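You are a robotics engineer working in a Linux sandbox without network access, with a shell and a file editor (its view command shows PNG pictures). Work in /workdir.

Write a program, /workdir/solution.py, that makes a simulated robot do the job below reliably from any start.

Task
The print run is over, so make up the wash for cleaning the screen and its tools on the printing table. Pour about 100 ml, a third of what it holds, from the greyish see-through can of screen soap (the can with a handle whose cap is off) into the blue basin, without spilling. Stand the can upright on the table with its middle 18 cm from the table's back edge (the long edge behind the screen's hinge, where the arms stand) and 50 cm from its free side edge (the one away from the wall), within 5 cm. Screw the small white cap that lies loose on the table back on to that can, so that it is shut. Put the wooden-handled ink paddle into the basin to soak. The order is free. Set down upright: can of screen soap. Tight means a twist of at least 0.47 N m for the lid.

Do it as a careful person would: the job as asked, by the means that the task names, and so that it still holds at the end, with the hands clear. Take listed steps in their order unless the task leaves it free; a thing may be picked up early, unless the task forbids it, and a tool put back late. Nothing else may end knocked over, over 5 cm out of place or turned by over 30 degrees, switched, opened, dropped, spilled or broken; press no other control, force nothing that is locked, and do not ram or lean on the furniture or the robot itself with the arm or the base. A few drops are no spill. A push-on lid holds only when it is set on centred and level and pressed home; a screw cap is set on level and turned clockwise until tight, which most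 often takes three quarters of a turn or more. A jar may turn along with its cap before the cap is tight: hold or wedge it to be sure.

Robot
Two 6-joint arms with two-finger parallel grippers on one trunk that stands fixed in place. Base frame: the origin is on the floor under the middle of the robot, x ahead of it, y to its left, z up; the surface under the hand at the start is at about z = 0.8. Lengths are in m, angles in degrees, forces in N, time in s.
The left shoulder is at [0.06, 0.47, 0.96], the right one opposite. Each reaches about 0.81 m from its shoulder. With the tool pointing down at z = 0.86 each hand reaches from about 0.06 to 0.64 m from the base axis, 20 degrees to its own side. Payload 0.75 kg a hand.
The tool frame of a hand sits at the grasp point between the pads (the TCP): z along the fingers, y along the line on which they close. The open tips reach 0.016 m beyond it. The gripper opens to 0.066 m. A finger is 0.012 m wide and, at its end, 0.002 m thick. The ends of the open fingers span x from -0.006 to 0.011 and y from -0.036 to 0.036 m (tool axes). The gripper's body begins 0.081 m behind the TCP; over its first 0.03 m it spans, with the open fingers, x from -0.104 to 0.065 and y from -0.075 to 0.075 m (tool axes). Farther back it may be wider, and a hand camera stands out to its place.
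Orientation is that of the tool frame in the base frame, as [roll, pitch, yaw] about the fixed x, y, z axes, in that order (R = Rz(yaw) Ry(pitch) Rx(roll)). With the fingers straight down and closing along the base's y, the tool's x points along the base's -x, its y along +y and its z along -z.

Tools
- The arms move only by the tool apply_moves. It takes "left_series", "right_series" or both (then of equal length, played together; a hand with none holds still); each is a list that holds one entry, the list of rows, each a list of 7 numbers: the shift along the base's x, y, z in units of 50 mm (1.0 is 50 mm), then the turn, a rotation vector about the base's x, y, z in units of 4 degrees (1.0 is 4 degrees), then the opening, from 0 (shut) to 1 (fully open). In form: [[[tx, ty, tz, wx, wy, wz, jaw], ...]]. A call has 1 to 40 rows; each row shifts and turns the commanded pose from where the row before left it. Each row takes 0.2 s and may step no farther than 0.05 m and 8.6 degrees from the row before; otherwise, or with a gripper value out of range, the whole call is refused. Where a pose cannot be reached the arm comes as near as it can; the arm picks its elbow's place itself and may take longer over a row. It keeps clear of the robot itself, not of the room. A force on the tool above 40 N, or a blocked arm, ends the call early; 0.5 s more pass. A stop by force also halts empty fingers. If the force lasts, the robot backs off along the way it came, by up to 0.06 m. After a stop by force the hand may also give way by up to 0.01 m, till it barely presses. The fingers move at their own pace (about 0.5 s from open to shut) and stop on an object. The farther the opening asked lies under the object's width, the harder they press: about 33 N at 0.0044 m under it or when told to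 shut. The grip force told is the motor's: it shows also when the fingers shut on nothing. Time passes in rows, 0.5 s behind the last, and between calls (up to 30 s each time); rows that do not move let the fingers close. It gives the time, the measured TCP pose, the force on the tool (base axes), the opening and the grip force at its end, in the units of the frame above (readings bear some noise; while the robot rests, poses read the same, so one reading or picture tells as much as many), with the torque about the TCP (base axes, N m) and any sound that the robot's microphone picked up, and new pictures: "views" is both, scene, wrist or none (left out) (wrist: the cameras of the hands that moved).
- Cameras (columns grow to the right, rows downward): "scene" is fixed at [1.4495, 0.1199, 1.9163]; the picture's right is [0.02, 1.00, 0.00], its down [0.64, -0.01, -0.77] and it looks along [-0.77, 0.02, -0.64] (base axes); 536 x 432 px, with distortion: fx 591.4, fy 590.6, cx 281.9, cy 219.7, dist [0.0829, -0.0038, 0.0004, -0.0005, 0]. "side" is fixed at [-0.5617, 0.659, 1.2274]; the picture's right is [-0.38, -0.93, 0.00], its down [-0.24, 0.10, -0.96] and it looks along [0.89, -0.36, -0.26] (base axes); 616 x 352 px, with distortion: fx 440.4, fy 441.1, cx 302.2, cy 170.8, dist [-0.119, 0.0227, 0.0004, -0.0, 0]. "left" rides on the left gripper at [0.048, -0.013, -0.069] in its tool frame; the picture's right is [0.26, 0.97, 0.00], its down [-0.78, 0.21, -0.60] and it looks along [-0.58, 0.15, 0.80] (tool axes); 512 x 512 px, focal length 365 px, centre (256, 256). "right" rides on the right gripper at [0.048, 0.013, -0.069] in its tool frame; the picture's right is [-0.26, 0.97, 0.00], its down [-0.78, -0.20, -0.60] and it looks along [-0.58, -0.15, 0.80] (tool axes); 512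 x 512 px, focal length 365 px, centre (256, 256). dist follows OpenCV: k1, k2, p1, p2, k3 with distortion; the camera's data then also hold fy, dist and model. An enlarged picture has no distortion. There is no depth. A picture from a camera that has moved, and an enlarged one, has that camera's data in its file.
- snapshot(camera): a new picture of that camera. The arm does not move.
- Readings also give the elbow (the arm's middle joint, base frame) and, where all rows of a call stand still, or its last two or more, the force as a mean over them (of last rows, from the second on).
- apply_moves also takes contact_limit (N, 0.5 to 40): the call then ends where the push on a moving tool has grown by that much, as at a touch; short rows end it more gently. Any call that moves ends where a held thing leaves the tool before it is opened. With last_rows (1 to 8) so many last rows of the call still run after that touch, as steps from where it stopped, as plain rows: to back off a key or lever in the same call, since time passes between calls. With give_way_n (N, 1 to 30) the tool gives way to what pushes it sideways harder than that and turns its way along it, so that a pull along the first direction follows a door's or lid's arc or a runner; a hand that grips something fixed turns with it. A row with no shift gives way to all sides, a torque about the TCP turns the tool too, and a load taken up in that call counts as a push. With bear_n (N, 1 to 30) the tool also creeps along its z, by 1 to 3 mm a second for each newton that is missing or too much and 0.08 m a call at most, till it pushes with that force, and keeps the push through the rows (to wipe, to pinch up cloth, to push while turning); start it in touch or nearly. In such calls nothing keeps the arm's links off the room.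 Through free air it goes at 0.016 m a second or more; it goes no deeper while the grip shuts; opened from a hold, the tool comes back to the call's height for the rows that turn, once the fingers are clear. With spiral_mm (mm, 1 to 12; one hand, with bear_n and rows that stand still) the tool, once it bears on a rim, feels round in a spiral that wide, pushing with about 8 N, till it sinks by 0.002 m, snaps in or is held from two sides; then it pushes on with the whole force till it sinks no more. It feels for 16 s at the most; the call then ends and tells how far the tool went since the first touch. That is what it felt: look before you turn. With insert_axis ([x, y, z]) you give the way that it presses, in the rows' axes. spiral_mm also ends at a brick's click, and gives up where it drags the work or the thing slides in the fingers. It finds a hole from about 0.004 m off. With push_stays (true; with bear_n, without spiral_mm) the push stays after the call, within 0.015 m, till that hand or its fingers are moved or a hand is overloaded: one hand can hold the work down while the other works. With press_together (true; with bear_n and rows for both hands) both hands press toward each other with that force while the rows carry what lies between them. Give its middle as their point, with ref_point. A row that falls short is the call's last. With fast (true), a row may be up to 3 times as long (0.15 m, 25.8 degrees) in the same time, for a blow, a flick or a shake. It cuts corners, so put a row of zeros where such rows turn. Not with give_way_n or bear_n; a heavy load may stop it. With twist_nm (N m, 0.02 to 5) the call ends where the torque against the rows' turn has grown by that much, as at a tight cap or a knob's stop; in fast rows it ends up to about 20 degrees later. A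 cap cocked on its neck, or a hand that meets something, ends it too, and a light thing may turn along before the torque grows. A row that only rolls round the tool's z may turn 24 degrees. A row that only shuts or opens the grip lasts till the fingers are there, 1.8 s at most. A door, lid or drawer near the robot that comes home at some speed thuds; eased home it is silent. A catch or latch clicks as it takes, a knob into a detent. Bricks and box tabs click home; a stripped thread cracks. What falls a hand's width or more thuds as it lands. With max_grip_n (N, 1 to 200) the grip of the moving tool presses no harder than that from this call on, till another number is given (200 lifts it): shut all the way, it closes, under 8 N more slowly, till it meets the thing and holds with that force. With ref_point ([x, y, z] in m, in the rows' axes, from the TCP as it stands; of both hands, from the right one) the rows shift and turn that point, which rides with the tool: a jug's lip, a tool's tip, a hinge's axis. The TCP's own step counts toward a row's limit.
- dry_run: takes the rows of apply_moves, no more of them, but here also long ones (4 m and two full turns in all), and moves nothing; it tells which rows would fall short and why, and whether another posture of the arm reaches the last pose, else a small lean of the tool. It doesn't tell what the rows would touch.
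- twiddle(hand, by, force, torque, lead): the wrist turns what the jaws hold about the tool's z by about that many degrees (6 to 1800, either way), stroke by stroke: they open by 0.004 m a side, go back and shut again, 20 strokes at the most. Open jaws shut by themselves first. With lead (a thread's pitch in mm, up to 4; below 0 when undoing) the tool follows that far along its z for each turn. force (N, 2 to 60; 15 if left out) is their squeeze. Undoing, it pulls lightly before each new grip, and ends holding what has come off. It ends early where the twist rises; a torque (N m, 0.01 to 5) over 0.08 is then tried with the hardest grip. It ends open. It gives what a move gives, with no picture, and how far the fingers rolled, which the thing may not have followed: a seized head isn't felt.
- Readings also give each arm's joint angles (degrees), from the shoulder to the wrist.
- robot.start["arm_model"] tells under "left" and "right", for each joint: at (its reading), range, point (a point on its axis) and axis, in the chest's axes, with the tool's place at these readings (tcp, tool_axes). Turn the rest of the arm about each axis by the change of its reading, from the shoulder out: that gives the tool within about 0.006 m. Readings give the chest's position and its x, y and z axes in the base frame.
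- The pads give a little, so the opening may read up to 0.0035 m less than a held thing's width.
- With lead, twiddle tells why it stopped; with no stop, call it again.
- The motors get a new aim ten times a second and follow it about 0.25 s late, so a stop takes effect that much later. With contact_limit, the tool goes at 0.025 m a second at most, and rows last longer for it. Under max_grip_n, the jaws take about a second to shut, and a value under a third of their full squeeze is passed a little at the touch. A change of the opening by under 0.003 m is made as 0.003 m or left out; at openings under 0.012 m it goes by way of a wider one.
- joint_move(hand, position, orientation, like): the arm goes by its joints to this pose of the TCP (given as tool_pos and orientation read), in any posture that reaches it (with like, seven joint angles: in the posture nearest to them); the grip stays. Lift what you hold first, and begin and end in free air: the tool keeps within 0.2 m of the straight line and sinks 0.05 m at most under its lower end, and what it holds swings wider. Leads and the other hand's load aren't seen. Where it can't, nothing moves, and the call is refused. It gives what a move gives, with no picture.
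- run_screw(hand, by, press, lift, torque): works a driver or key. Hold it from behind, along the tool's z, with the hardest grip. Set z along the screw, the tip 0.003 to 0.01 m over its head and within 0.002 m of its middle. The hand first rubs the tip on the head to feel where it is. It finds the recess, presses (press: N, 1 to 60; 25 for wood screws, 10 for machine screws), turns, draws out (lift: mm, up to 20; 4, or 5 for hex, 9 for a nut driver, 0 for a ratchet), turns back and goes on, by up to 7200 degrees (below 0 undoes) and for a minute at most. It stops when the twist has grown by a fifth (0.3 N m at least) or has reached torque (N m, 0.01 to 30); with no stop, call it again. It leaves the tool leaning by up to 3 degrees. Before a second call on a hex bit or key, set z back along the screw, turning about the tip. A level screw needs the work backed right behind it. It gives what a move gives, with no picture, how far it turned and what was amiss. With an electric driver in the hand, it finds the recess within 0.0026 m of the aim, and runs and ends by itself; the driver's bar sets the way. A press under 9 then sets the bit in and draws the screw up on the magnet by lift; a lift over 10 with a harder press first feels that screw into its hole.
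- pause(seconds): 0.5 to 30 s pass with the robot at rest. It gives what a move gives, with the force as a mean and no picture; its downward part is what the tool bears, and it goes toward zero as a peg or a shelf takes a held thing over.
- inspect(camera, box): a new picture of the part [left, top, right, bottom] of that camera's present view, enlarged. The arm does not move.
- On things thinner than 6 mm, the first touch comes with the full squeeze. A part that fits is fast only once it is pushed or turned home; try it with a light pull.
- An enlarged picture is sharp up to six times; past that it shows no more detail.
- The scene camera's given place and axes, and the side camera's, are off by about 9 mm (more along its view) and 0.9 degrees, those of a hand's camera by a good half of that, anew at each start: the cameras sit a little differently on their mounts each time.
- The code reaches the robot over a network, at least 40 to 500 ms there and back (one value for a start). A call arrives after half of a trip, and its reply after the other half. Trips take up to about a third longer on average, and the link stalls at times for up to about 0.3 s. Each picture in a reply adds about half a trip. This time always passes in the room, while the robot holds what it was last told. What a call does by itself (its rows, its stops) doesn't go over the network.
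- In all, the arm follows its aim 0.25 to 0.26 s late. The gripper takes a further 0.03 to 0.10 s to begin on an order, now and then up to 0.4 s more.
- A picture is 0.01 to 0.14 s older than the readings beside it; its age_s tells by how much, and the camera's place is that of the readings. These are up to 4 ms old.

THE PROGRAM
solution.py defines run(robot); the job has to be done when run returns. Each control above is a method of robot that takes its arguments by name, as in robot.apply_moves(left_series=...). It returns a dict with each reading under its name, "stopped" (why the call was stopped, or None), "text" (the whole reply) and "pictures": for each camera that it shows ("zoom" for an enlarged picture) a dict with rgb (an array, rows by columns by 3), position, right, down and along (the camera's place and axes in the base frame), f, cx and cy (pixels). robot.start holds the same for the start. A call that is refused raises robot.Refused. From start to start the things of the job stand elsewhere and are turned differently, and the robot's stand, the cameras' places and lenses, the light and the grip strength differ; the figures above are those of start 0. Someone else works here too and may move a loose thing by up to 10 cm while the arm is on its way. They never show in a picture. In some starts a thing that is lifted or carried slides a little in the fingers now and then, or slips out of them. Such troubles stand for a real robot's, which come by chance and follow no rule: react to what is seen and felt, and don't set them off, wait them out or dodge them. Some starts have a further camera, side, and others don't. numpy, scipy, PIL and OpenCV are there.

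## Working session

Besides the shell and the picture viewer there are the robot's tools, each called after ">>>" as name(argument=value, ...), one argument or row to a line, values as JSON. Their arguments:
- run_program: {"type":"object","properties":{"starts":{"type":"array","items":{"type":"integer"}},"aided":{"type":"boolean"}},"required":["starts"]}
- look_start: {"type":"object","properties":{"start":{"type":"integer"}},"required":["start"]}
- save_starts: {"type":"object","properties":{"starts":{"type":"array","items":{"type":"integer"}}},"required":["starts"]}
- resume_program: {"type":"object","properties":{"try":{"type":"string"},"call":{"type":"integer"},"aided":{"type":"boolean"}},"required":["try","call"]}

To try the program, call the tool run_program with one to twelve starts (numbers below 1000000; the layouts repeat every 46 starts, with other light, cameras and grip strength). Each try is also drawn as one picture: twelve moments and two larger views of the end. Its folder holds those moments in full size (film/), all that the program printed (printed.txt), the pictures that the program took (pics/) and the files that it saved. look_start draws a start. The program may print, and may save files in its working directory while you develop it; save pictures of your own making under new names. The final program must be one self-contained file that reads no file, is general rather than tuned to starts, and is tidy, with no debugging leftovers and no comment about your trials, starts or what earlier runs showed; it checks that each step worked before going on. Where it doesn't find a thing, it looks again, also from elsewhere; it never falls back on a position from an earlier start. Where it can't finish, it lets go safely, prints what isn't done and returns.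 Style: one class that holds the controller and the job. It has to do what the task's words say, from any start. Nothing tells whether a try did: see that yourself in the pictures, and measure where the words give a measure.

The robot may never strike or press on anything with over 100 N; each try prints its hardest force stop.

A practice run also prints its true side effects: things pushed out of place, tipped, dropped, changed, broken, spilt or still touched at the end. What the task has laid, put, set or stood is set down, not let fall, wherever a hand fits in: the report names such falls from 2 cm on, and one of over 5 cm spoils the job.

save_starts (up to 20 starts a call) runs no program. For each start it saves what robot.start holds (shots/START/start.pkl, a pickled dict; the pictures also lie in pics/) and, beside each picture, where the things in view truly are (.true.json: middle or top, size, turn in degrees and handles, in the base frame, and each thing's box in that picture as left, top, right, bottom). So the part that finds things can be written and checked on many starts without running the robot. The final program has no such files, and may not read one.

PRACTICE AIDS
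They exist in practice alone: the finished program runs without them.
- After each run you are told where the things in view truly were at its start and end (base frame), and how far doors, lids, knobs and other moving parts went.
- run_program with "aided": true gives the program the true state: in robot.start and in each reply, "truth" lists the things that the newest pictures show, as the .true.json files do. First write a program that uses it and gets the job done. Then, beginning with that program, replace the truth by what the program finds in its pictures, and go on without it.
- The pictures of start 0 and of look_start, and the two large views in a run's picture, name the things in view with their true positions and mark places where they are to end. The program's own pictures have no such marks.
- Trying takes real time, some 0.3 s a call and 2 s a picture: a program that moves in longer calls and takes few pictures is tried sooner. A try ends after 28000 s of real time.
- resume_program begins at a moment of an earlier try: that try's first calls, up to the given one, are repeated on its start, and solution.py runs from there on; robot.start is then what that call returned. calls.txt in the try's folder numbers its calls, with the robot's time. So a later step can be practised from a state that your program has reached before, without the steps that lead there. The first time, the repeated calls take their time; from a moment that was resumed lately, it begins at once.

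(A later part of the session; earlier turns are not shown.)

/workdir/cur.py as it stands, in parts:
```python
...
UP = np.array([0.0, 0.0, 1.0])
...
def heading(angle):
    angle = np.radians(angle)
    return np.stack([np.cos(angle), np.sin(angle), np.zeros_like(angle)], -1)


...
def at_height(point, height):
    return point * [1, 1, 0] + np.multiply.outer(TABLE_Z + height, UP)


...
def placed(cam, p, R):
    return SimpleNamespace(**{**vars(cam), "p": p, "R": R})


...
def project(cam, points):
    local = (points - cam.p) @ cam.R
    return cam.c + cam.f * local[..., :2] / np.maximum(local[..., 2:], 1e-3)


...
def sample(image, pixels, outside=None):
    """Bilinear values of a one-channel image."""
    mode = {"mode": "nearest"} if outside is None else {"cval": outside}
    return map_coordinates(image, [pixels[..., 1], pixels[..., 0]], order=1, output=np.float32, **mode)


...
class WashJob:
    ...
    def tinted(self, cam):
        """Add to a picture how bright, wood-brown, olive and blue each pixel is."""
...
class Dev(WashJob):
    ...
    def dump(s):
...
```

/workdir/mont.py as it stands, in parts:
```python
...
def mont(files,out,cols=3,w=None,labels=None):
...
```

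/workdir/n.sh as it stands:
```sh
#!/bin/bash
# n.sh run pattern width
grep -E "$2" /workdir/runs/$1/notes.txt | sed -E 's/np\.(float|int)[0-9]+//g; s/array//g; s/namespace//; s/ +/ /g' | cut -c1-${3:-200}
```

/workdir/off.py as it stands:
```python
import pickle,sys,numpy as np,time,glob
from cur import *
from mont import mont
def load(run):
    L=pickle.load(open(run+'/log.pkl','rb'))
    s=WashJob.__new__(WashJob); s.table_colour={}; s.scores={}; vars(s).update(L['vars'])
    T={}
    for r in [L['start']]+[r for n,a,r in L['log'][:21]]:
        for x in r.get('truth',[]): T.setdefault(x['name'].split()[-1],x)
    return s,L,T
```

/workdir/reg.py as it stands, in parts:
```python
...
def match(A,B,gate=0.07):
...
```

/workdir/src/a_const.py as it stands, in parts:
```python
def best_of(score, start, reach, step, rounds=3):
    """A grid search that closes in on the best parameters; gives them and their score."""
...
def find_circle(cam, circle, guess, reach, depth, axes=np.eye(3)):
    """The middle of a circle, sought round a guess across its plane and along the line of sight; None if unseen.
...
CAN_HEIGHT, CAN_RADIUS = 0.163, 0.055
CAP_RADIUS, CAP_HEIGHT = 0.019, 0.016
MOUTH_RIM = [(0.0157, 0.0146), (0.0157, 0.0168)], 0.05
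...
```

```bash
cd /workdir && for r in 135 9 24 15 2 5 3 43; do echo == $r; cat runs/023_start$r/printed.txt | head -5 | cut -c1-300; ls -l --time-style=+%H:%M:%S runs/023_start$r | awk '{print $6,$7}' | tr '\n' ' '; ls runs/023_start$r/pics | tail -1; ls -l --time-style=+%H:%M:%S runs/023_start$r/pics | awk '{print $6}' | sort | sed -n '2p;$p' | tr '\n' ' '; echo; done
```

```text
== 135
  21:30:25 ck_pour.pkl 21:40:13 ck_soak_paddle.pkl 21:44:08 pics 21:29:43 printed.txt 21:29:43 solution.py 222_left.png
00:00:00 00:00:00 
== 9
  21:30:54 ck_pour.pkl 21:41:31 ck_soak_paddle.pkl 22:03:34 pics 21:30:08 printed.txt 21:30:08 solution.py 272_right.png
00:00:00 00:00:00 
== 24
  21:30:25 ck_pour.pkl 21:43:14 ck_soak_paddle.pkl 21:43:41 pics 21:29:44 printed.txt 21:29:44 solution.py 220_left.png
00:00:00 00:00:00 
== 15
  21:57:21 ck_cap_can.pkl 21:30:53 ck_pour.pkl 21:39:19 ck_soak_paddle.pkl 22:03:32 pics 21:30:06 printed.txt 21:30:05 solution.py 289_right.png
00:00:00 00:00:00 
== 2
ALLDONE 105
  00:00:00 calls.txt 21:59:27 ck_cap_can.pkl 21:30:52 ck_pour.pkl 22:15:44 ck_seated.pkl 21:42:19 ck_soak_paddle.pkl 22:16:59 ck_stand_can.pkl 22:13:31 ck_station.pkl 22:19:25 film 00:00:00 film.png 22:18:35 log.pkl 22:18:35 notes.txt 22:18:28 pics 22:18:35 printed.txt 21:30:08 solution.py 518_right.png
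00:00:00 00:00:00 
== 5
ALLDONE 104
  00:00:00 calls.txt 22:13:46 ck_cap_can.pkl 21:30:26 ck_pour.pkl 22:32:28 ck_seated.pkl 21:39:45 ck_soak_paddle.pkl 22:33:46 ck_stand_can.pkl 22:30:31 ck_station.pkl 22:36:25 film 00:00:00 film.png 22:35:28 log.pkl 22:35:28 notes.txt 22:35:21 pics 22:35:28 printed.txt 21:29:43 solution.py 721_right.png
00:00:00 00:00:00 
== 3
ALLDONE 104
  00:00:00 calls.txt 21:59:33 ck_cap_can.pkl 21:30:26 ck_pour.pkl 22:34:46 ck_seated.pkl 21:43:29 ck_soak_paddle.pkl 22:36:20 ck_stand_can.pkl 22:32:54 ck_station.pkl 22:38:59 film 00:00:00 film.png 22:38:05 log.pkl 22:38:05 notes.txt 22:37:58 pics 22:38:05 printed.txt 21:29:44 solution.py 810_right.png
00:00:00 00:00:00 
== 43
1602, in experiment
    s.note('STEP',f.__name__); s.save(f.__name__); f(); s.truths()
                                                   ~^^
  File "solution.py", line 1168, in pour
    grip = self.plan_pour()
  00:00:00 calls.txt 21:30:51 ck_pour.pkl 21:32:10 film 00:00:00 film.png 21:32:02 log.pkl 21:32:02 notes.txt 21:32:02 pics 21:32:02 printed.txt 21:30:07 solution.py 076_right.png
00:00:00 00:00:00 
```

```bash
cd /workdir && ./n.sh 023_start2 '' 200 | awk -F'[][ ]' '$2>=43 && $2<=53 || $2>=74 && $2<=82 || $2>=103 && $2<=114 || $2>=135 && $2<=170' | grep -v ERR
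```

```text
[43 64] look left 614 [4.1 4.8 2.7] [-2.9 3.9 2.5]
[43 64] top [0.4606 0.0583 0.9625] 0.49 yaw 266 10.6 -93.0
[43 64] MOVE None
[45 67] look left 880 [10.5 8.4 10.7] [-3.5 2.9 1.9]
[45 67] top [0.4601 0.058 0.9635] 0.61 yaw 268 10.78 -93.0
[47 70] look left 759 [14.1 8.3 10.8] [-3.3 2.7 2.7]
[47 70] top [0.4601 0.0573 0.9594] 0.59 yaw 268 10.23 -93.0
[51 74] look left 544 [16. 8. 10.7] [-3.3 2.6 3.2]
[51 74] top None 0.31 yaw 268 10.23 -93.0
[51 74] letgo left p [0.4612 0.0562 0.9498] lag [-2.6 3.3 -1.3] [1.4 0.7 0.9] F [-12.4, 6.6, 2.9] T [0.11, -0.12, 0.37] w 0.0655 0.1 q [-31 33 93 -91 56 -56]
[53 79] TAKE False left p [0.4666 0.0527 1.0564] lag [ 2.8 -0.2 -22.2] [2.3 2.3 1. ] F [-0.4, 0.0, -7.2] T [-0.04, -0.14, 0.39] w 0.0655 0.1 q [-31 25 84 -79 58 -78]
[53 79] LOOKROUND
[74 116] look left 925 [-0.3 4.2 1.9] [-2.3 3. 0.5]
[74 116] top [0.4605 0.0575 0.9605] 0.57 yaw -92.0 14.23 -93.0
[74 116] study (place=([0.4605, 0.0575, 0.8 ]), yaw=(267)) 7.4172
[74 116] MOVE None
[76 120] look left 907 [10.9 8.8 10.4] [-3.6 2.9 1.9]
[76 120] top [0.4601 0.0579 0.963 ] 0.57 yaw 267 10.03 -93.0
[78 123] look left 776 [13.9 8.4 10.8] [-3.4 2.7 2.8]
[78 123] top [0.4596 0.0593 0.9657] 0.51 yaw 267 8.93 -93.0
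[80 125] look left 565 [15.6 8.2 10.6] [-3.2 2.6 3.2]
[80 125] top None 0.18 yaw 267 8.93 -93.0
[80 125] letgo left p [0.4626 0.0596 0.9569] lag [0.8 3.1 2.6] [ 1.4 -0.2 1.1] F [0.9, -0.5, 5.0] T [0.28, -0.13, 0.25] w 0.0655 0.2 q [-30 32 93 -90 56 -57]
[82 130] TAKE False left p [0.4633 0.0579 1.0549] lag [ 1.5 1.4 -19.8] [2.4 1.9 0.9] F [-0.8, 0.1, -7.8] T [-0.03, -0.11, 0.4] w 0.0655 0.2 q [-30 24 85 -78 58 -78]
[82 130] LOOKROUND
[103 167] look left 880 [-0.4 4.1 1.6] [-2.3 3. 0.4]
[103 167] top [0.4604 0.0572 0.9605] 0.53 yaw -91.875 14.15 -93.0
[103 167] study (place=([0.4604, 0.0572, 0.8 ]), yaw=(267)) 7.1262
[103 167] MOVE None
[105 171] look left 933 [10.9 8.7 10.5] [-3.6 2.9 1.9]
[105 171] top [0.4601 0.0582 0.9639] 0.62 yaw 267 10.56 -93.0
[107 174] look left 775 [14.1 8.3 10.6] [-3.4 2.7 2.7]
[107 174] top [0.4601 0.0575 0.9599] 0.61 yaw 267 9.61 -93.0
[112 180] look left 531 [16.1 8. 10.3] [-3.2 2.6 3.1]
[112 180] top None 0.24 yaw 267 9.61 -93.0
[112 180] letgo left p [0.4608 0.0568 0.9484] lag [-3.1 2.3 -4. ] [1.8 0.6 0.9] F [-6.4, 2.6, 2.4] T [0.24, -0.14, 0.16] w 0.0655 0.0 q [-31 33 93 -90 56 -56]
[114 184] TAKE False left p [0.4653 0.0546 1.058 ] lag [ 1.4 0.1 -22.4] [2.5 2. 1. ] F [-0.5, -0.9, -7.9] T [-0.06, -0.14, 0.42] w 0.0655 0.1 q [-31 24 84 -78 58 -79]
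[114 184] LOOKROUND
[135 222] look left 919 [-0.5 3.9 2. ] [-2.3 3. 0.5]
[135 222] top [0.4603 0.0574 0.961 ] 0.51 yaw -92.125 13.82 -93.0
[135 222] study (place=([0.4603, 0.0574, 0.8 ]), yaw=(267)) 7.0634
[135 222] MOVE None
[137 226] look left 917 [10.8 8.6 10.6] [-3.6 2.9 1.9]
[137 226] top [0.4602 0.0579 0.963 ] 0.63 yaw 267 10.22 -93.0
[139 229] look left 775 [14.3 8.4 10.6] [-3.4 2.7 2.7]
[139 229] top [0.4597 0.0593 0.9661] 0.5 yaw 267 8.9 -93.0
[141 232] look left 558 [15.4 8.2 10.5] [-3.3 2.6 3.2]
[141 232] top [0.4596 0.057 0.9603] 0.67 yaw 267 7.83 -93.0
[143 235] TAKE True left p [0.4588 0.0574 0.9502] lag [-1.4 1.7 -0.2] [1.1 0.4 0.8] F [0.7, -0.2, 2.8] T [-0.02, 0.16, -0.32] w 0.0297 28.9 q [-30 33 93 -91 57 -56]
[144 235] slide -0.0015 ((0.76997006), ([-0.4413, 0.0587, 1.4805])) 0.0297
[151 251] look right 1032 [ 1.6 -7.5 7.4] [3.9 4.3 0.2]
[151 251] basin [0.46 0.396 0.8 ] 0.8484
[152 251] slide 0.0037 ((0.79934347), ([-0.2717, 3.9782, -3.7014])) 0.0283
[158 265] look left 569 [14. 7.8 10.6] [-3.4 2.8 2.8]
[160 269] letgo left p [0.4605 0.0547 0.9558] lag [0.2 0.7 8.5] [0.3 0.1 0.8] F [3.5, -1.1, 7.9] T [0.2, 0.12, 0.04] w 0.0283 28.4 q [-31 32 93 -91 56 -57]
[163 273] look left 826 [11.7 8.1 10.7] [-3.5 3. 2.1]
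[163 273] top [0.4621 0.0591 0.9616] 0.6 yaw 267 11.01 -92.0
[163 273] MOVE None
[165 275] look left 877 [11.4 7.9 10.6] [-3.5 3. 2.1]
[165 275] top [0.4619 0.0597 0.9649] 0.63 yaw 269 10.98 -92.0
[167 278] look left 821 [13.9 8.2 10.9] [-3.4 2.7 2.6]
[167 278] top [0.4622 0.0588 0.9598] 0.64 yaw 269 10.62 -92.0
```

```bash
cd /workdir && (dmesg 2>/dev/null | grep -i -E 'oom|killed' | tail -5); cat q22.py; cat mont.py; python3 q22.py 023_start2 47 51 80 141
```

```text
from off import *
run=sys.argv[1]; s,L,T=load('runs/'+run); ks=list(map(int,sys.argv[2:]))
C=dict(L['cams']); ims=[]
for k in ks:
    c=C[k]; ims.append(cv2.cvtColor(c.rgb,cv2.COLOR_RGB2BGR))
mont(ims,'v/a.png',min(len(ims),3),512,ks)
import cv2,numpy as np,sys
def mont(files,out,cols=3,w=None,labels=None):
    ims=[cv2.imread(f) if isinstance(f,str) else f for f in files]
    w=w or max(i.shape[1] for i in ims)
    ims=[cv2.resize(i,(w,int(i.shape[0]*w/i.shape[1])),interpolation=cv2.INTER_AREA if w<i.shape[1] else cv2.INTER_CUBIC) for i in ims]
    h=max(i.shape[0] for i in ims)
    rows=(len(ims)+cols-1)//cols
    M=np.zeros((rows*h,cols*w,3),np.uint8)
    for k,i in enumerate(ims):
        M[k//cols*h:k//cols*h+i.shape[0],k%cols*w:k%cols*w+w]=i
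        if labels: cv2.putText(M,str(labels[k]),(k%cols*w+4,k//cols*h+16),0,0.5,(0,255,255),1)
    cv2.imwrite(out,M)
if __name__=='__main__':
    out=sys.argv[1];cols=int(sys.argv[2]);w=int(sys.argv[3]);f=sys.argv[4:]
    mont(f,out,cols,w,['/'.join(x.split('/')[-3::2]) for x in f])
```

View /workdir/v/a.png

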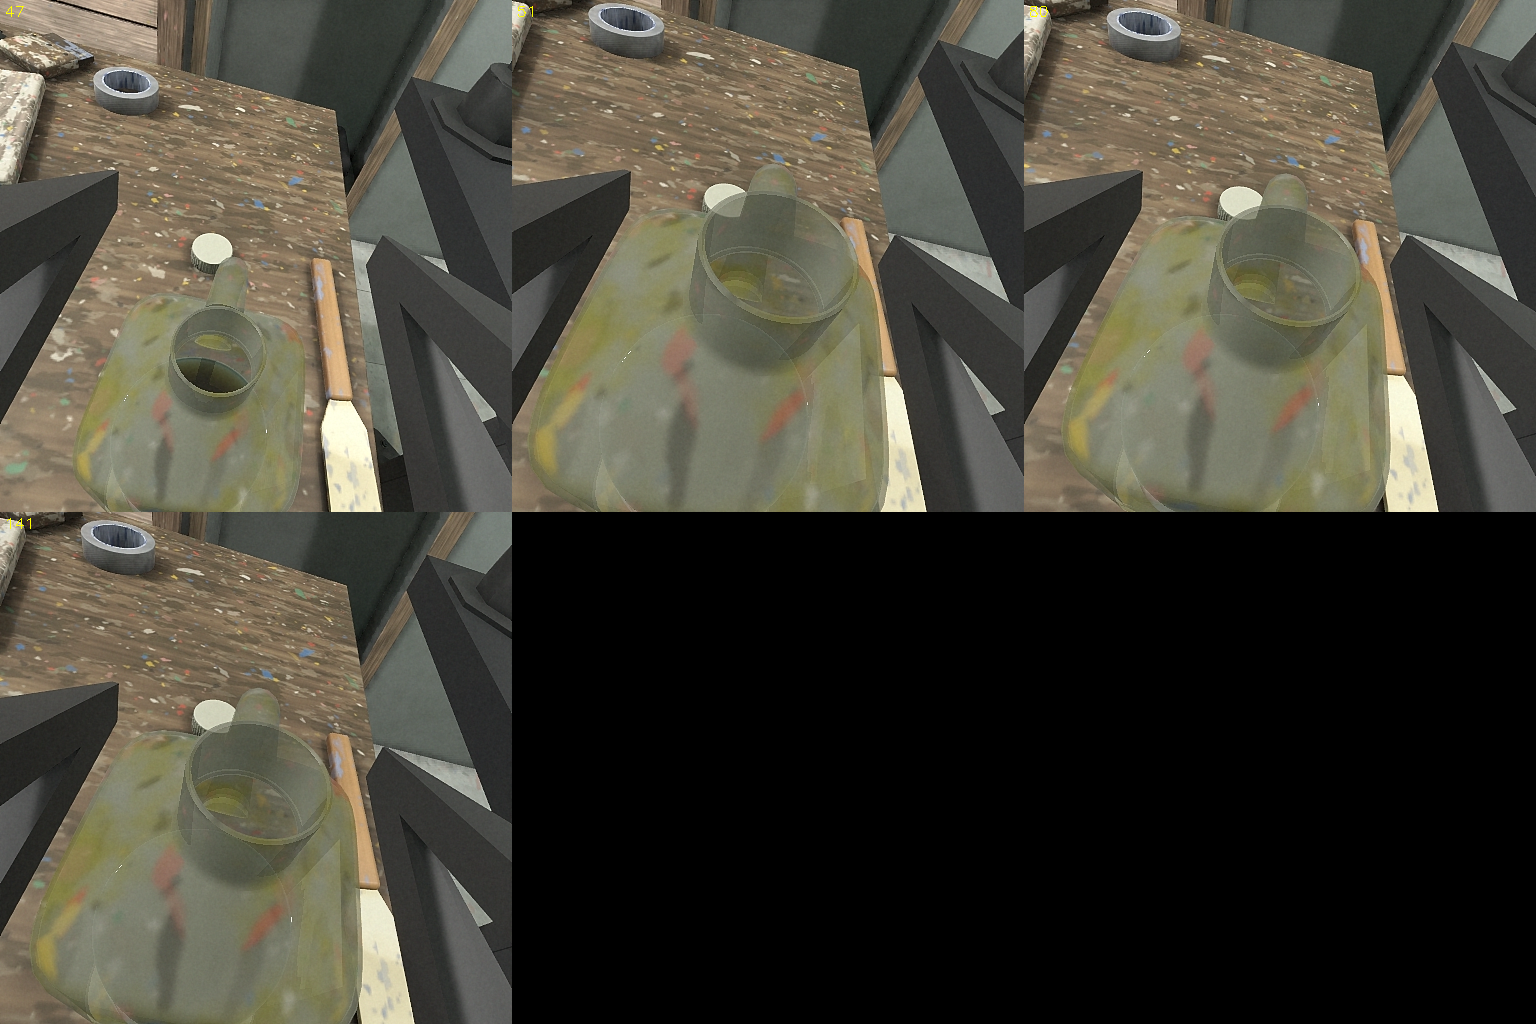

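```bash
cd /workdir && cat > q32.py <<'EOF'
from off import *
import re
def tops(run):
    s,L,T=load('runs/'+run); C=dict(L['cams']); last=None; capped=False
    for l in open('runs/'+run+'/notes.txt'):
        if 'STEP stand_can' in l or 'REL tight' in l: break
        m=re.match(r'\[(\d+) \d+\] top (None|\[.*?\]) ([\d.-]+)',l)
        if m:
            k=int(m[1]); t=None if m[2]=='None' else np.array(m[2][1:-1].split(),float)
            if t is not None: last=t
            if k in C and last is not None: yield s,k,C[k],t,last,float(m[3])
for run in sys.argv[1:]:
    for s,k,c,t,last,sc in tops(run):
        if sc>.5 or not c.located: continue
        c=s.tinted(c); out=[]
        for depth in(.004,.008):
            r=find_circle(c,MOUTH_RIM,at_height(last,CAN_HEIGHT),.008,depth); out.append((round(float(c.score),2),None if r is None else np.round((r-at_height(last,CAN_HEIGHT))*1e3,1)))
        print(run,k,c.hand,'d %.3f'%np.linalg.norm(c.p-last),sc,*out)
EOF
python3 q32.py 023_start2 023_start5 023_start3 | sed 's/array//g'| cut -c1-150
```

```text
023_start2 24 left d 0.106 0.46 (0.47, ([-0. , -0.1, -2.5])) (0.47, ([-0. , -0.1, -2.5]))
023_start2 26 left d 0.111 0.42 (0.39, ([-0.4,  1.3,  5. ])) (0.39, ([-0.4,  1.3,  5. ]))
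023_start2 31 left d 0.078 0.46 (0.45, ([ 0.,  0., -2.])) (0.45, ([ 0.,  0., -2.]))
023_start2 43 left d 0.103 0.49 (0.49, ([-0. , -0.1, -0.5])) (0.49, ([-0. , -0.1, -0.5]))
023_start2 51 left d 0.072 0.31 (0.62, ([-0.1,  0.1, -2.2])) (0.62, ([-0.1,  0.1, -2.2]))
023_start2 80 left d 0.074 0.18 (0.7, ([ 0.4, -1.7, -1.9])) (0.7, ([ 0.4, -1.7, -1.9]))
023_start2 112 left d 0.071 0.24 (0.62, ([ 0.2, -0. , -2.1])) (0.62, ([ 0.2, -0. , -2.1]))
023_start2 139 left d 0.119 0.5 (0.5, ([-0. ,  0. ,  2.7])) (0.5, ([-0. ,  0. ,  2.7]))
023_start2 227 left d 0.094 0.44 (0.44, ([0.1, 0. , 3. ])) (0.44, ([0.1, 0. , 3. ]))
023_start2 229 left d 0.112 0.47 (0.47, ([ 0. ,  0.1, -1. ])) (0.47, ([ 0. ,  0.1, -1. ]))
023_start2 234 left d 0.076 0.49 (0.5, ([ 0. , -0.1, -2. ])) (0.5, ([ 0. , -0.1, -2. ]))
023_start2 248 left d 0.104 0.45 (0.49, ([-0.2,  0.9,  3.5])) (0.49, ([-0.2,  0.9,  3.5]))
023_start2 321 left d 0.124 0.5 (0.5, ([-0. , -0.1, -3. ])) (0.5, ([-0. , -0.1, -3. ]))
023_start2 323 left d 0.117 0.41 (0.38, ([0.5, 1. , 0. ])) (0.38, ([0.5, 1. , 0. ]))
023_start2 328 left d 0.076 0.5 (0.49, ([ 0. , -0.1, -1.5])) (0.49, ([ 0. , -0.1, -1.5]))
023_start2 341 left d 0.108 0.5 (0.5, ([-0.1,  0.1,  0.5])) (0.5, ([-0.1,  0.1,  0.5]))
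023_start2 389 left d 0.213 0.4 (0.4, ([-0. , -0. , -2.3])) (0.4, ([-0. , -0. , -2.3]))
023_start2 408 right d 0.129 0.45 (0.45, ([ 0.,  0., -2.])) (0.45, ([ 0.,  0., -2.]))
023_start5 232 right d 0.189 0.45 (0.52, ([3.8, 2. , 3.5])) (0.52, ([3.8, 2. , 3.5]))
023_start5 259 right d 0.188 0.44 (0.49, ([3.8, 1.7, 3. ])) (0.49, ([3.8, 1.7, 3. ]))
023_start5 347 right d 0.107 0.47 (0.47, ([0.3, 0.2, 0.9])) (0.47, ([0.3, 0.2, 0.9]))
023_start5 431 right d 0.120 0.32 (0.32, None) (0.32, None)
023_start5 485 right d 0.121 0.32 (0.32, None) (0.28, None)
023_start5 540 right d 0.118 0.38 (0.38, ([0. , 0.1, 1. ])) (0.38, ([0. , 0.1, 1. ]))
023_start5 610 right d 0.122 0.38 (0.39, ([ 0. , -0.1,  0.5])) (0.39, ([ 0. , -0.1,  0.5]))
023_start3 61 left d 0.110 0.48 (0.54, ([2.4, 0.6, 3.4])) (0.54, ([2.4, 0.6, 3.4]))
023_start3 98 left d 0.195 0.48 (0.48, ([0. , 0.1, 2.5])) (0.48, ([0. , 0.1, 2.5]))
023_start3 143 right d 0.167 0.38 (0.63, ([ 8.2, -5.9, -2.7])) (0.63, ([ 8.2, -5.9, -2.7]))
023_start3 416 right d 0.121 0.36 (0.36, ([-0.1, -0. ,  1.5])) (0.36, ([-0.1, -0. ,  1.5]))
023_start3 484 right d 0.121 0.31 (0.31, None) (0.31, None)
023_start3 543 right d 0.122 0.38 (0.38, ([-0.,  0.,  1.])) (0.38, ([-0.,  0.,  1.]))
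023_start3 620 right d 0.131 0.43 (0.43, ([-0.1, -0. ,  2. ])) (0.43, ([-0.1, -0. ,  2. ]))
023_start3 692 right d 0.125 0.45 (0.45, ([0.1, 0.1, 1.5])) (0.45, ([0.1, 0.1, 1.5]))
```

```bash
cd /workdir && for r in 5 3; do echo == $r; ./n.sh 023_start$r 'REL|inhand|seat |top None|sight cap|LOOKR|went|sank' 230 | awk -F'[][ ]' '$2>=393'; done
```

```text
== 5
[419 879] REL handle lid-axis [ 37.3 -201.7 8. ] tilt 0 can yaw 81.0 0 [ 0.4017 -0.1763 0.8 ] rel -19.0
[421 882] sight cap (place=([ 0.4428, -0.38 , 0.8 ]), yaw=0) 0.9149
[423 885] sight cap (place=([ 0.4428, -0.38 , 0.8 ]), yaw=0) 0.8992
[430 898] inhand [0.0028 0.0008 0.0005] [0.0027 0.0004 0.0022] 0.3856473
[431 898] top None 0.32 yaw 443 2.08 82.0
[441 926] LOOKROUND
[473 990] REL handle lid-axis [ 41. -203.6 8. ] tilt 0 can yaw 82.0 0 [ 0.4 -0.1784 0.8 ] rel -20.0
[475 993] sight cap (place=([ 0.4456, -0.384 , 0.8 ]), yaw=0) 0.8946
[477 996] sight cap (place=([ 0.4452, -0.384 , 0.8 ]), yaw=0) 0.8709
[484 1010] inhand None [0.0038 0. 0.003 ] 0.3305094
[485 1010] top None 0.32 yaw 83 1.93 82.0
[496 1039] LOOKROUND
[528 1103] REL handle lid-axis [ 46. -206.6 8. ] tilt 0 can yaw 82.0 1 [ 0.399 -0.1804 0.8 ] rel -21.0
[530 1106] sight cap (place=([ 0.4497, -0.3881, 0.8 ]), yaw=0) 0.8813
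[532 1109] sight cap (place=([ 0.4497, -0.3885, 0.8 ]), yaw=0) 0.8711
[539 1122] inhand [ 0.0049 0.002 -0.0019] [0.0029 0.0005 0.0028] 0.36395296
[549 1135] REL over lid-axis [ -2. -3.6 171. ] tilt 0 can yaw 82.0 0 [ 0.399 -0.1804 0.8 ] rel -112.0
[551 1140] REL on lid-axis [ -2. -2.6 171. ] tilt 1 can yaw 82.0 0 [ 0.399 -0.1814 0.8 ] rel -112.0
[551 1140] seat [ 0.4015 -0.1829 0.9841]
[552 1149] ! apply_moves stopped in row 14 (right hand): it sank and bears again, or is held from two sides; the commanded pose is now the measured one ['the right tool went since the first touch: [0.0024, 0.002, -0.0092]', 'stopp
[553 1149] REL on lid-axis [ 1. -0.6 162. ] tilt 0 can yaw 82.0 0 [ 0.398 -0.1814 0.8 ] rel -111.0
[553 1149] seat [ 0.4044 -0.1811 0.9744]
[564 1176] LOOKROUND
[595 1242] REL handle lid-axis [ 53.3 -209.7 8. ] tilt 0 can yaw 81.0 0 [ 0.3967 -0.1803 0.8 ] rel -21.0
[597 1244] sight cap (place=([ 0.4546, -0.3915, 0.8 ]), yaw=0) 0.9012
[599 1248] sight cap (place=([ 0.4546, -0.3911, 0.8 ]), yaw=0) 0.8915
[609 1265] inhand [ 0.0034 0.0008 -0.0017] [0.0028 0.0008 0.0004] 0.38663355
[619 1278] REL over lid-axis [ -1. -0.6 171. ] tilt 1 can yaw 82.0 0 [ 0.396 -0.1804 0.8 ] rel -112.0
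[621 1283] REL on lid-axis [ 0. 0.4 161. ] tilt 0 can yaw 82.0 0 [ 0.395 -0.1814 0.8 ] rel -112.0
[621 1283] seat [ 0.3992 -0.1823 0.9719]
[623 1286] REL stroke lid-axis [ 0. 0.4 161. ] tilt 0 can yaw 82.0 0 [ 0.395 -0.1814 0.8 ] rel -141.0
[631 1312] REL stroke lid-axis [ 2. -2.6 160. ] tilt 2 can yaw 82.0 2 [ 0.393 -0.1804 0.8 ] rel -6.0
[635 1318] REL tight lid-axis [ 0.8 -2. 159. ] tilt 1 can yaw 75.0 1 [ 0.3912 -0.178 0.8 ] rel -14.0
== 3
[404 756] REL handle lid-axis [ 35.3 -178.6 8. ] tilt 0 can yaw 85.0 0 [ 0.3987 -0.1594 0.8 ] rel -21.0
[406 759] sight cap (place=([ 0.442 , -0.3412, 0.8 ]), yaw=0) 0.9199
[408 762] sight cap (place=([ 0.442 , -0.3412, 0.8 ]), yaw=0) 0.9158
[415 773] inhand [ 0.0045 0.0033 -0.0045] [0.0036 0.0005 0.0024] 0.43195605
[425 784] REL over lid-axis [ 0.3 -2.6 164. ] tilt 1 can yaw 85.0 1 [ 0.3977 -0.1604 0.8 ] rel -36.0
[427 788] REL on lid-axis [ 0.3 -0.6 162. ] tilt 1 can yaw 85.0 1 [ 0.3967 -0.1614 0.8 ] rel -36.0
[427 788] seat [ 0.4058 -0.1648 0.9767]
[428 807] ! apply_moves None ['the right tool went since the first touch: [-0.001, -0.001, -0.0002]']
[429 807] REL on lid-axis [ -0.7 -0.6 162. ] tilt 0 can yaw 85.0 0 [ 0.3967 -0.1624 0.8 ] rel -37.0
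[429 807] seat [ 0.4055 -0.1661 0.9765]
[440 831] LOOKROUND
[470 890] REL handle lid-axis [ 43. -184.5 8. ] tilt 0 can yaw 86.0 0 [ 0.397 -0.1555 0.8 ] rel -41.0
[472 894] sight cap (place=([ 0.4482, -0.3435, 0.8 ]), yaw=0) 0.9099
[474 896] sight cap (place=([ 0.4482, -0.3435, 0.8 ]), yaw=0) 0.8917
[483 909] inhand [ 0.0053 0.0034 -0.0039] [0.0036 0.0001 0.0025] 0.39093697
[484 909] top None 0.31 yaw 87 2.56 86.0
[495 934] LOOKROUND
[525 992] REL handle lid-axis [ 50. -181.5 8. ] tilt 0 can yaw 86.0 0 [ 0.396 -0.1595 0.8 ] rel -40.0
[527 995] sight cap (place=([ 0.4535, -0.3446, 0.8 ]), yaw=0) 0.8985
[529 998] sight cap (place=([ 0.4535, -0.3442, 0.8 ]), yaw=0) 0.8864
[542 1018] inhand [ 0.0049 0.0043 -0.0071] [ 0.0022 -0.001 0.0031] 0.44216678
[555 1032] REL over lid-axis [ -3. -2.5 170. ] tilt 2 can yaw 86.0 0 [ 0.397 -0.1605 0.8 ] rel -55.0
[557 1037] REL on lid-axis [ -3. -3.5 170. ] tilt 2 can yaw 86.0 0 [ 0.397 -0.1615 0.8 ] rel -55.0
[557 1037] seat [ 0.4037 -0.166 0.987 ]
[558 1051] ! apply_moves stopped in row 14 (right hand): it sank and bears again, or is held from two sides; the commanded pose is now the measured one ['the right tool went since the first touch: [0.0032, 0.0023, -0.0085]', 'stop
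[559 1051] REL on lid-axis [ 0.8 0.5 162. ] tilt 1 can yaw 87.0 1 [ 0.3952 -0.1635 0.8 ] rel -55.0
[559 1051] seat [ 0.4075 -0.1635 0.978 ]
[570 1075] LOOKROUND
[604 1138] REL handle lid-axis [ 58. -177.5 8. ] tilt 0 can yaw 86.0 0 [ 0.392 -0.1645 0.8 ] rel -39.0
[606 1141] sight cap (place=([ 0.4584, -0.3454, 0.8 ]), yaw=0) 0.9026
[608 1144] sight cap (place=([ 0.4588, -0.345 , 0.8 ]), yaw=0) 0.8958
[619 1160] inhand [ 0.0051 0.0032 -0.0075] [0.0038 0.0001 0.0019] 0.44810006
[632 1175] REL over lid-axis [ -2.2 -1.5 171. ] tilt 1 can yaw 87.0 0 [ 0.3922 -0.1655 0.8 ] rel -50.0
[634 1179] REL on lid-axis [ -1.2 -3.5 171. ] tilt 0 can yaw 87.0 0 [ 0.3922 -0.1655 0.8 ] rel -50.0
[634 1179] seat [ 0.3995 -0.1694 0.9888]
[635 1193] ! apply_moves None ['the right tool went since the first touch: [0.001, -0.0104, 0.0004]']
[636 1193] REL on lid-axis [ -1.5 -14.5 171. ] tilt 2 can yaw 88.0 0 [ 0.3925 -0.1655 0.8 ] rel -52.0
[636 1193] seat [ 0.4012 -0.1802 0.9895]
[647 1218] LOOKROUND
[678 1280] REL handle lid-axis [ 60. -181.5 8. ] tilt 0 can yaw 90.0 0 [ 0.398 -0.1655 0.8 ] rel -41.0
[680 1283] sight cap (place=([ 0.4666, -0.3506, 0.8 ]), yaw=0) 0.9171
[682 1285] sight cap (place=([ 0.467 , -0.3506, 0.8 ]), yaw=0) 0.9035
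[691 1298] inhand [ 0.0045 0.0021 -0.0018] [ 0.0036 -0.0004 0.0016] 0.37648645
[700 1308] REL over lid-axis [ -0.3 -1.5 171. ] tilt 1 can yaw 91.0 0 [ 0.3983 -0.1665 0.8 ] rel -53.0
[702 1312] REL on lid-axis [ 0. -1.5 171. ] tilt 1 can yaw 90.0 0 [ 0.398 -0.1665 0.8 ] rel -52.0
[702 1312] seat [ 0.4051 -0.171 0.9828]
[703 1319] ! apply_moves stopped in row 14 (right hand): it sank and bears again, or is held from two sides; the commanded pose is now the measured one ['the right tool went since the first touch: [0.0022, -0.0002, -0.0117]', 'sto
[704 1319] REL on lid-axis [ -0.3 0.5 162. ] tilt 1 can yaw 91.0 0 [ 0.3993 -0.1665 0.8 ] rel -53.0
[704 1319] seat [ 0.4076 -0.171 0.9707]
[706 1322] REL stroke lid-axis [ -0.3 1.5 162. ] tilt 1 can yaw 91.0 1 [ 0.4003 -0.1665 0.8 ] rel -86.0
[714 1347] REL stroke lid-axis [ 2.7 -3.5 160. ] tilt 3 can yaw 91.0 3 [ 0.3973 -0.1645 0.8 ] rel 54.0
[720 1356] REL tight lid-axis [ 1. -1.6 160. ] tilt 2 can yaw 82.0 2 [ 0.396 -0.1624 0.8 ] rel 46.0
```

```bash
cd /workdir && ls runs/023_start3/pics | head -3; cat > q33.py <<'EOF'
from off import *
ims=[];lab=[]
for a in sys.argv[1:]:
    run,k=a.split(':'); s,L,T=load('runs/'+run); C=dict(L['cams'])
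    for kk in k.split(','):
        ims.append(cv2.cvtColor(C[int(kk)].rgb,cv2.COLOR_RGB2BGR)); lab.append(run[-7:]+':'+kk)
    del L,C,s
mont(ims,'v/a.png',min(len(ims),3),512,lab)
EOF
python3 q33.py 023_start5:431,540,553 023_start3:484,543,429
```

```text
000_left.json
000_left.png
000_right.json
```

View /workdir/v/a.png

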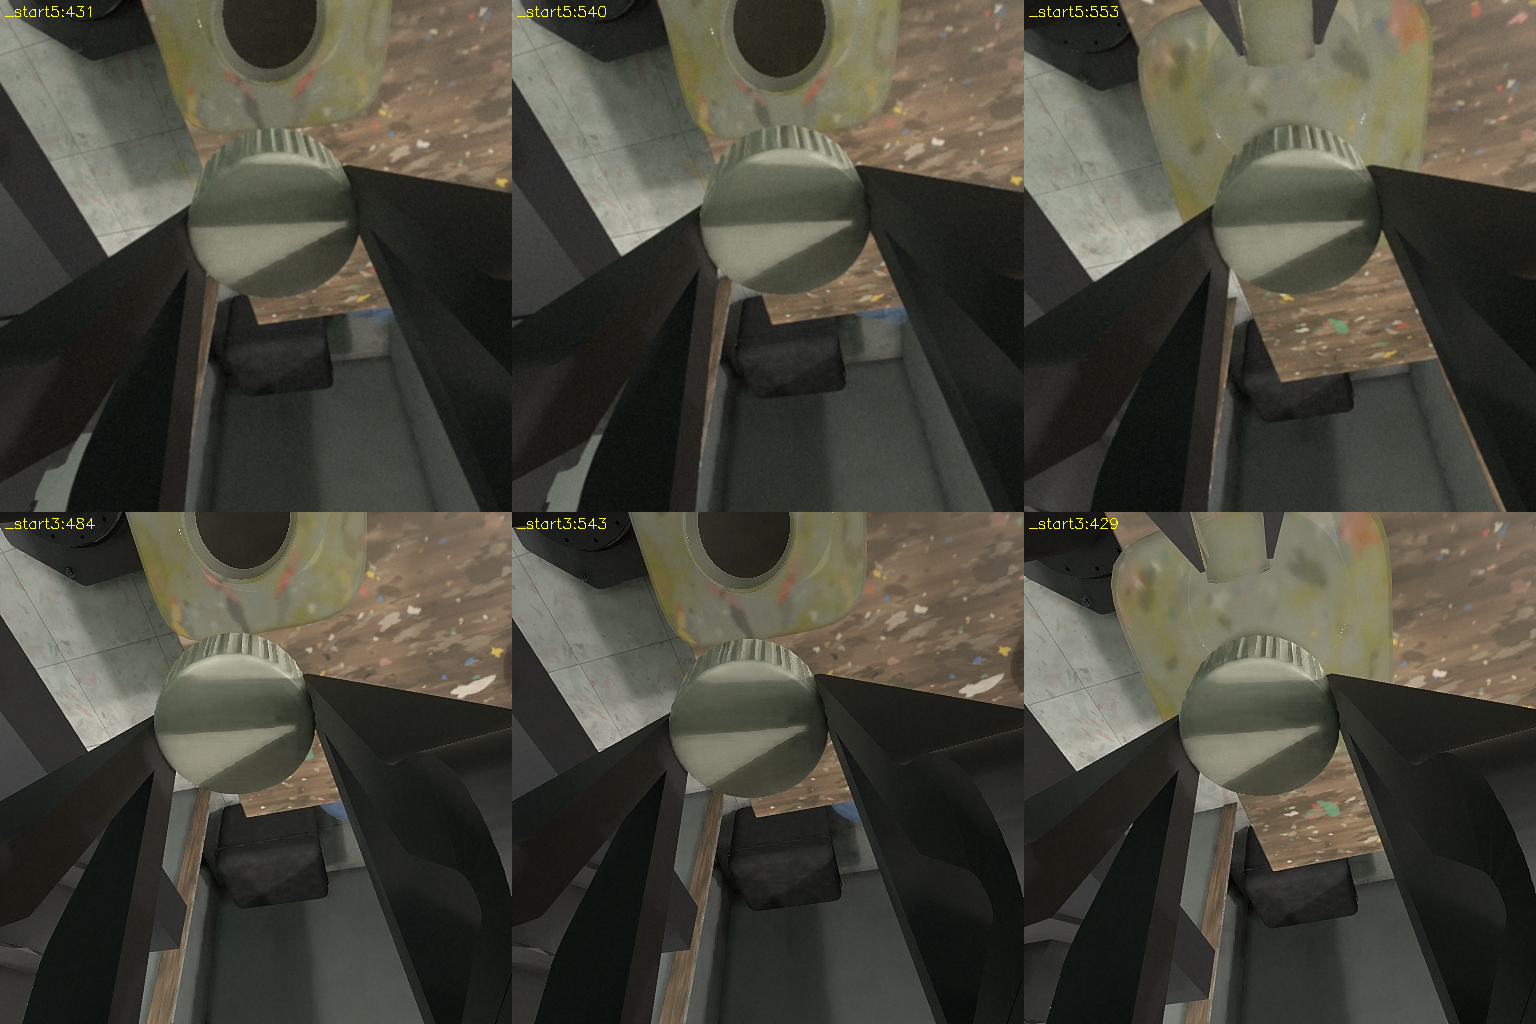

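```bash
cd /workdir && cat > q34.py <<'EOF'
from off import *
import re
D=[]
for f in sorted(glob.glob('runs/*/notes.txt')):
    run=f.split('/')[1]; txt=open(f).read()
    ms=re.findall(r'\[(\d+) \d+\] inhand (None|\[.*?\]) \[(.*?)\]',txt)
    if not ms: continue
    try: s,L,T=load('runs/'+run)
    except Exception as e: print(run,e); continue
    C=dict(L['cams'])
    for k,t,prior in ms:
        k=int(k)+1
        if k not in C: continue
        lid=None
        for n,a,r in L['log'][:k]:
            for x in r.get('truth',[]):
                if x['name']=='lid': lid=x
        later=[C[j] for j in sorted(C) if k<j<k+18 and C[j].hand=='right'][:3]
        D.append(dict(run=run,k=k,cam=C[k],later=later,prior=np.array(prior.split(),float),old=None if t=='None' else np.array(t[1:-1].split(),float),mount=s.mount['right'],colour=s.table_colour))
    del s,L,C
pickle.dump(D,open('inhand.pkl','wb')); print(len(D),[(d['run'],d['k']) for d in D])
EOF
python3 q34.py | cut -c1-900
```

```text
15 [('019_start0', 248), ('019_start7', 208), ('022_start1', 268), ('022_start14', 264), ('022_start4', 517), ('023_start2', 408), ('023_start3', 416), ('023_start3', 484), ('023_start3', 543), ('023_start3', 620), ('023_start3', 692), ('023_start5', 431), ('023_start5', 485), ('023_start5', 540), ('023_start5', 610)]
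```

```bash
cd /workdir && cat > q35.py <<'EOF'
from off import *
D=pickle.load(open('inhand.pkl','rb'))
s=WashJob.__new__(WashJob); ims=[]
def edge(cam,a,b):
    pa,pb=project(cam,a),project(cam,b)
    d=np.sqrt(((sample(cam.shade,pa)-sample(cam.shade,pb))/0.3)**2+((sample(cam.green,pa)-sample(cam.green,pb))/0.1)**2)
    return np.tanh(d).mean(-1)
for d in D:
    s.table_colour=d['colour']; cam=s.tinted(placed(d['cam'],*d['mount']))
    top=heading(np.arange(70,291,5)); bot=heading(np.arange(-50,51,5))
    spokes=np.vstack([top,bot]); z=np.r_[[0.0]*len(top),[CAP_HEIGHT]*len(bot)][:,None]*UP
    def score(x): return edge(cam,x[:,None]+z+(CAP_RADIUS-.0005)*spokes,x[:,None]+z+(CAP_RADIUS+.0005)*spokes)
    x,b=best_of(score,d['prior']*[1,0,1],[.005,.003,.007],[.0007,.0007,.001],3)
    print(d['run'],d['k'],'prior',np.round(d['prior']*1e3,1),'old',None if d['old'] is None else np.round(d['old']*1e3,1),'new',np.round(x*1e3,1),round(float(b),2))
    im=cv2.resize(cv2.cvtColor(cam.rgb,cv2.COLOR_RGB2BGR)[90:330,130:400],None,fx=2,fy=2)
    for u in project(cam,x+z+CAP_RADIUS*spokes): cv2.circle(im,tuple(((u-[130,90])*2+.5).round().astype(int)),1,(0,0,255),-1)
    ims.append(im)
mont([ims[i] for i in(0,1,2,3,4,5,6,8,12)],'v/a.png',3,540)
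EOF
python3 q35.py
```

```text
019_start0 248 prior [ 1.9 -0.   3.2] old [ 1.1 -0.1  2.4] new [ 0.8 -0.2  3.2] 0.83
019_start7 208 prior [3.4 0.1 2.3] old [4.  1.9 0.6] new [ 2.4 -0.2  3. ] 0.89
022_start1 268 prior [3.6 0.3 2.7] old [ 2.2 -0.   3.2] new [ 1.7 -0.4  4.5] 0.84
022_start14 264 prior [4.1 0.2 2. ] old [4.2 1.2 1.5] new [ 3.1 -0.2  3. ] 0.87
022_start4 517 prior [ 3.7 -0.4  2.7] old [4.1 2.  0.3] new [2.8 0.  3.4] 0.87
023_start2 408 prior [ 3.7 -0.4  2.7] old [ 2.6 -0.4  4.3] new [ 2.1 -0.4  4.5] 0.82
023_start3 416 prior [3.6 0.5 2.4] old [ 4.5  3.3 -4.5] new [ 2.2 -0.5  4.1] 0.83
023_start3 484 prior [3.6 0.1 2.5] old [ 5.3  3.4 -3.9] new [ 3.4 -0.2  3.3] 0.8
023_start3 543 prior [ 2.2 -1.   3.1] old [ 4.9  4.3 -7.1] new [ 1.7 -0.2  4.1] 0.81
023_start3 620 prior [3.8 0.1 1.9] old [ 5.1  3.2 -7.5] new [ 1.5 -0.2  3.6] 0.8
023_start3 692 prior [ 3.6 -0.4  1.6] old [ 4.5  2.1 -1.8] new [3.2 0.  3.1] 0.8
023_start5 431 prior [2.7 0.4 2.2] old [2.8 0.8 0.5] new [ 1.8 -0.2  3.2] 0.82
023_start5 485 prior [3.8 0.  3. ] old None new [ 2.4 -0.5  4. ] 0.79
023_start5 540 prior [2.9 0.5 2.8] old [ 4.9  2.  -1.9] new [2.6 0.  3.8] 0.77
023_start5 610 prior [2.8 0.8 0.4] old [ 3.4  0.8 -1.7] new [ 2.1 -0.4  2.4] 0.78
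```

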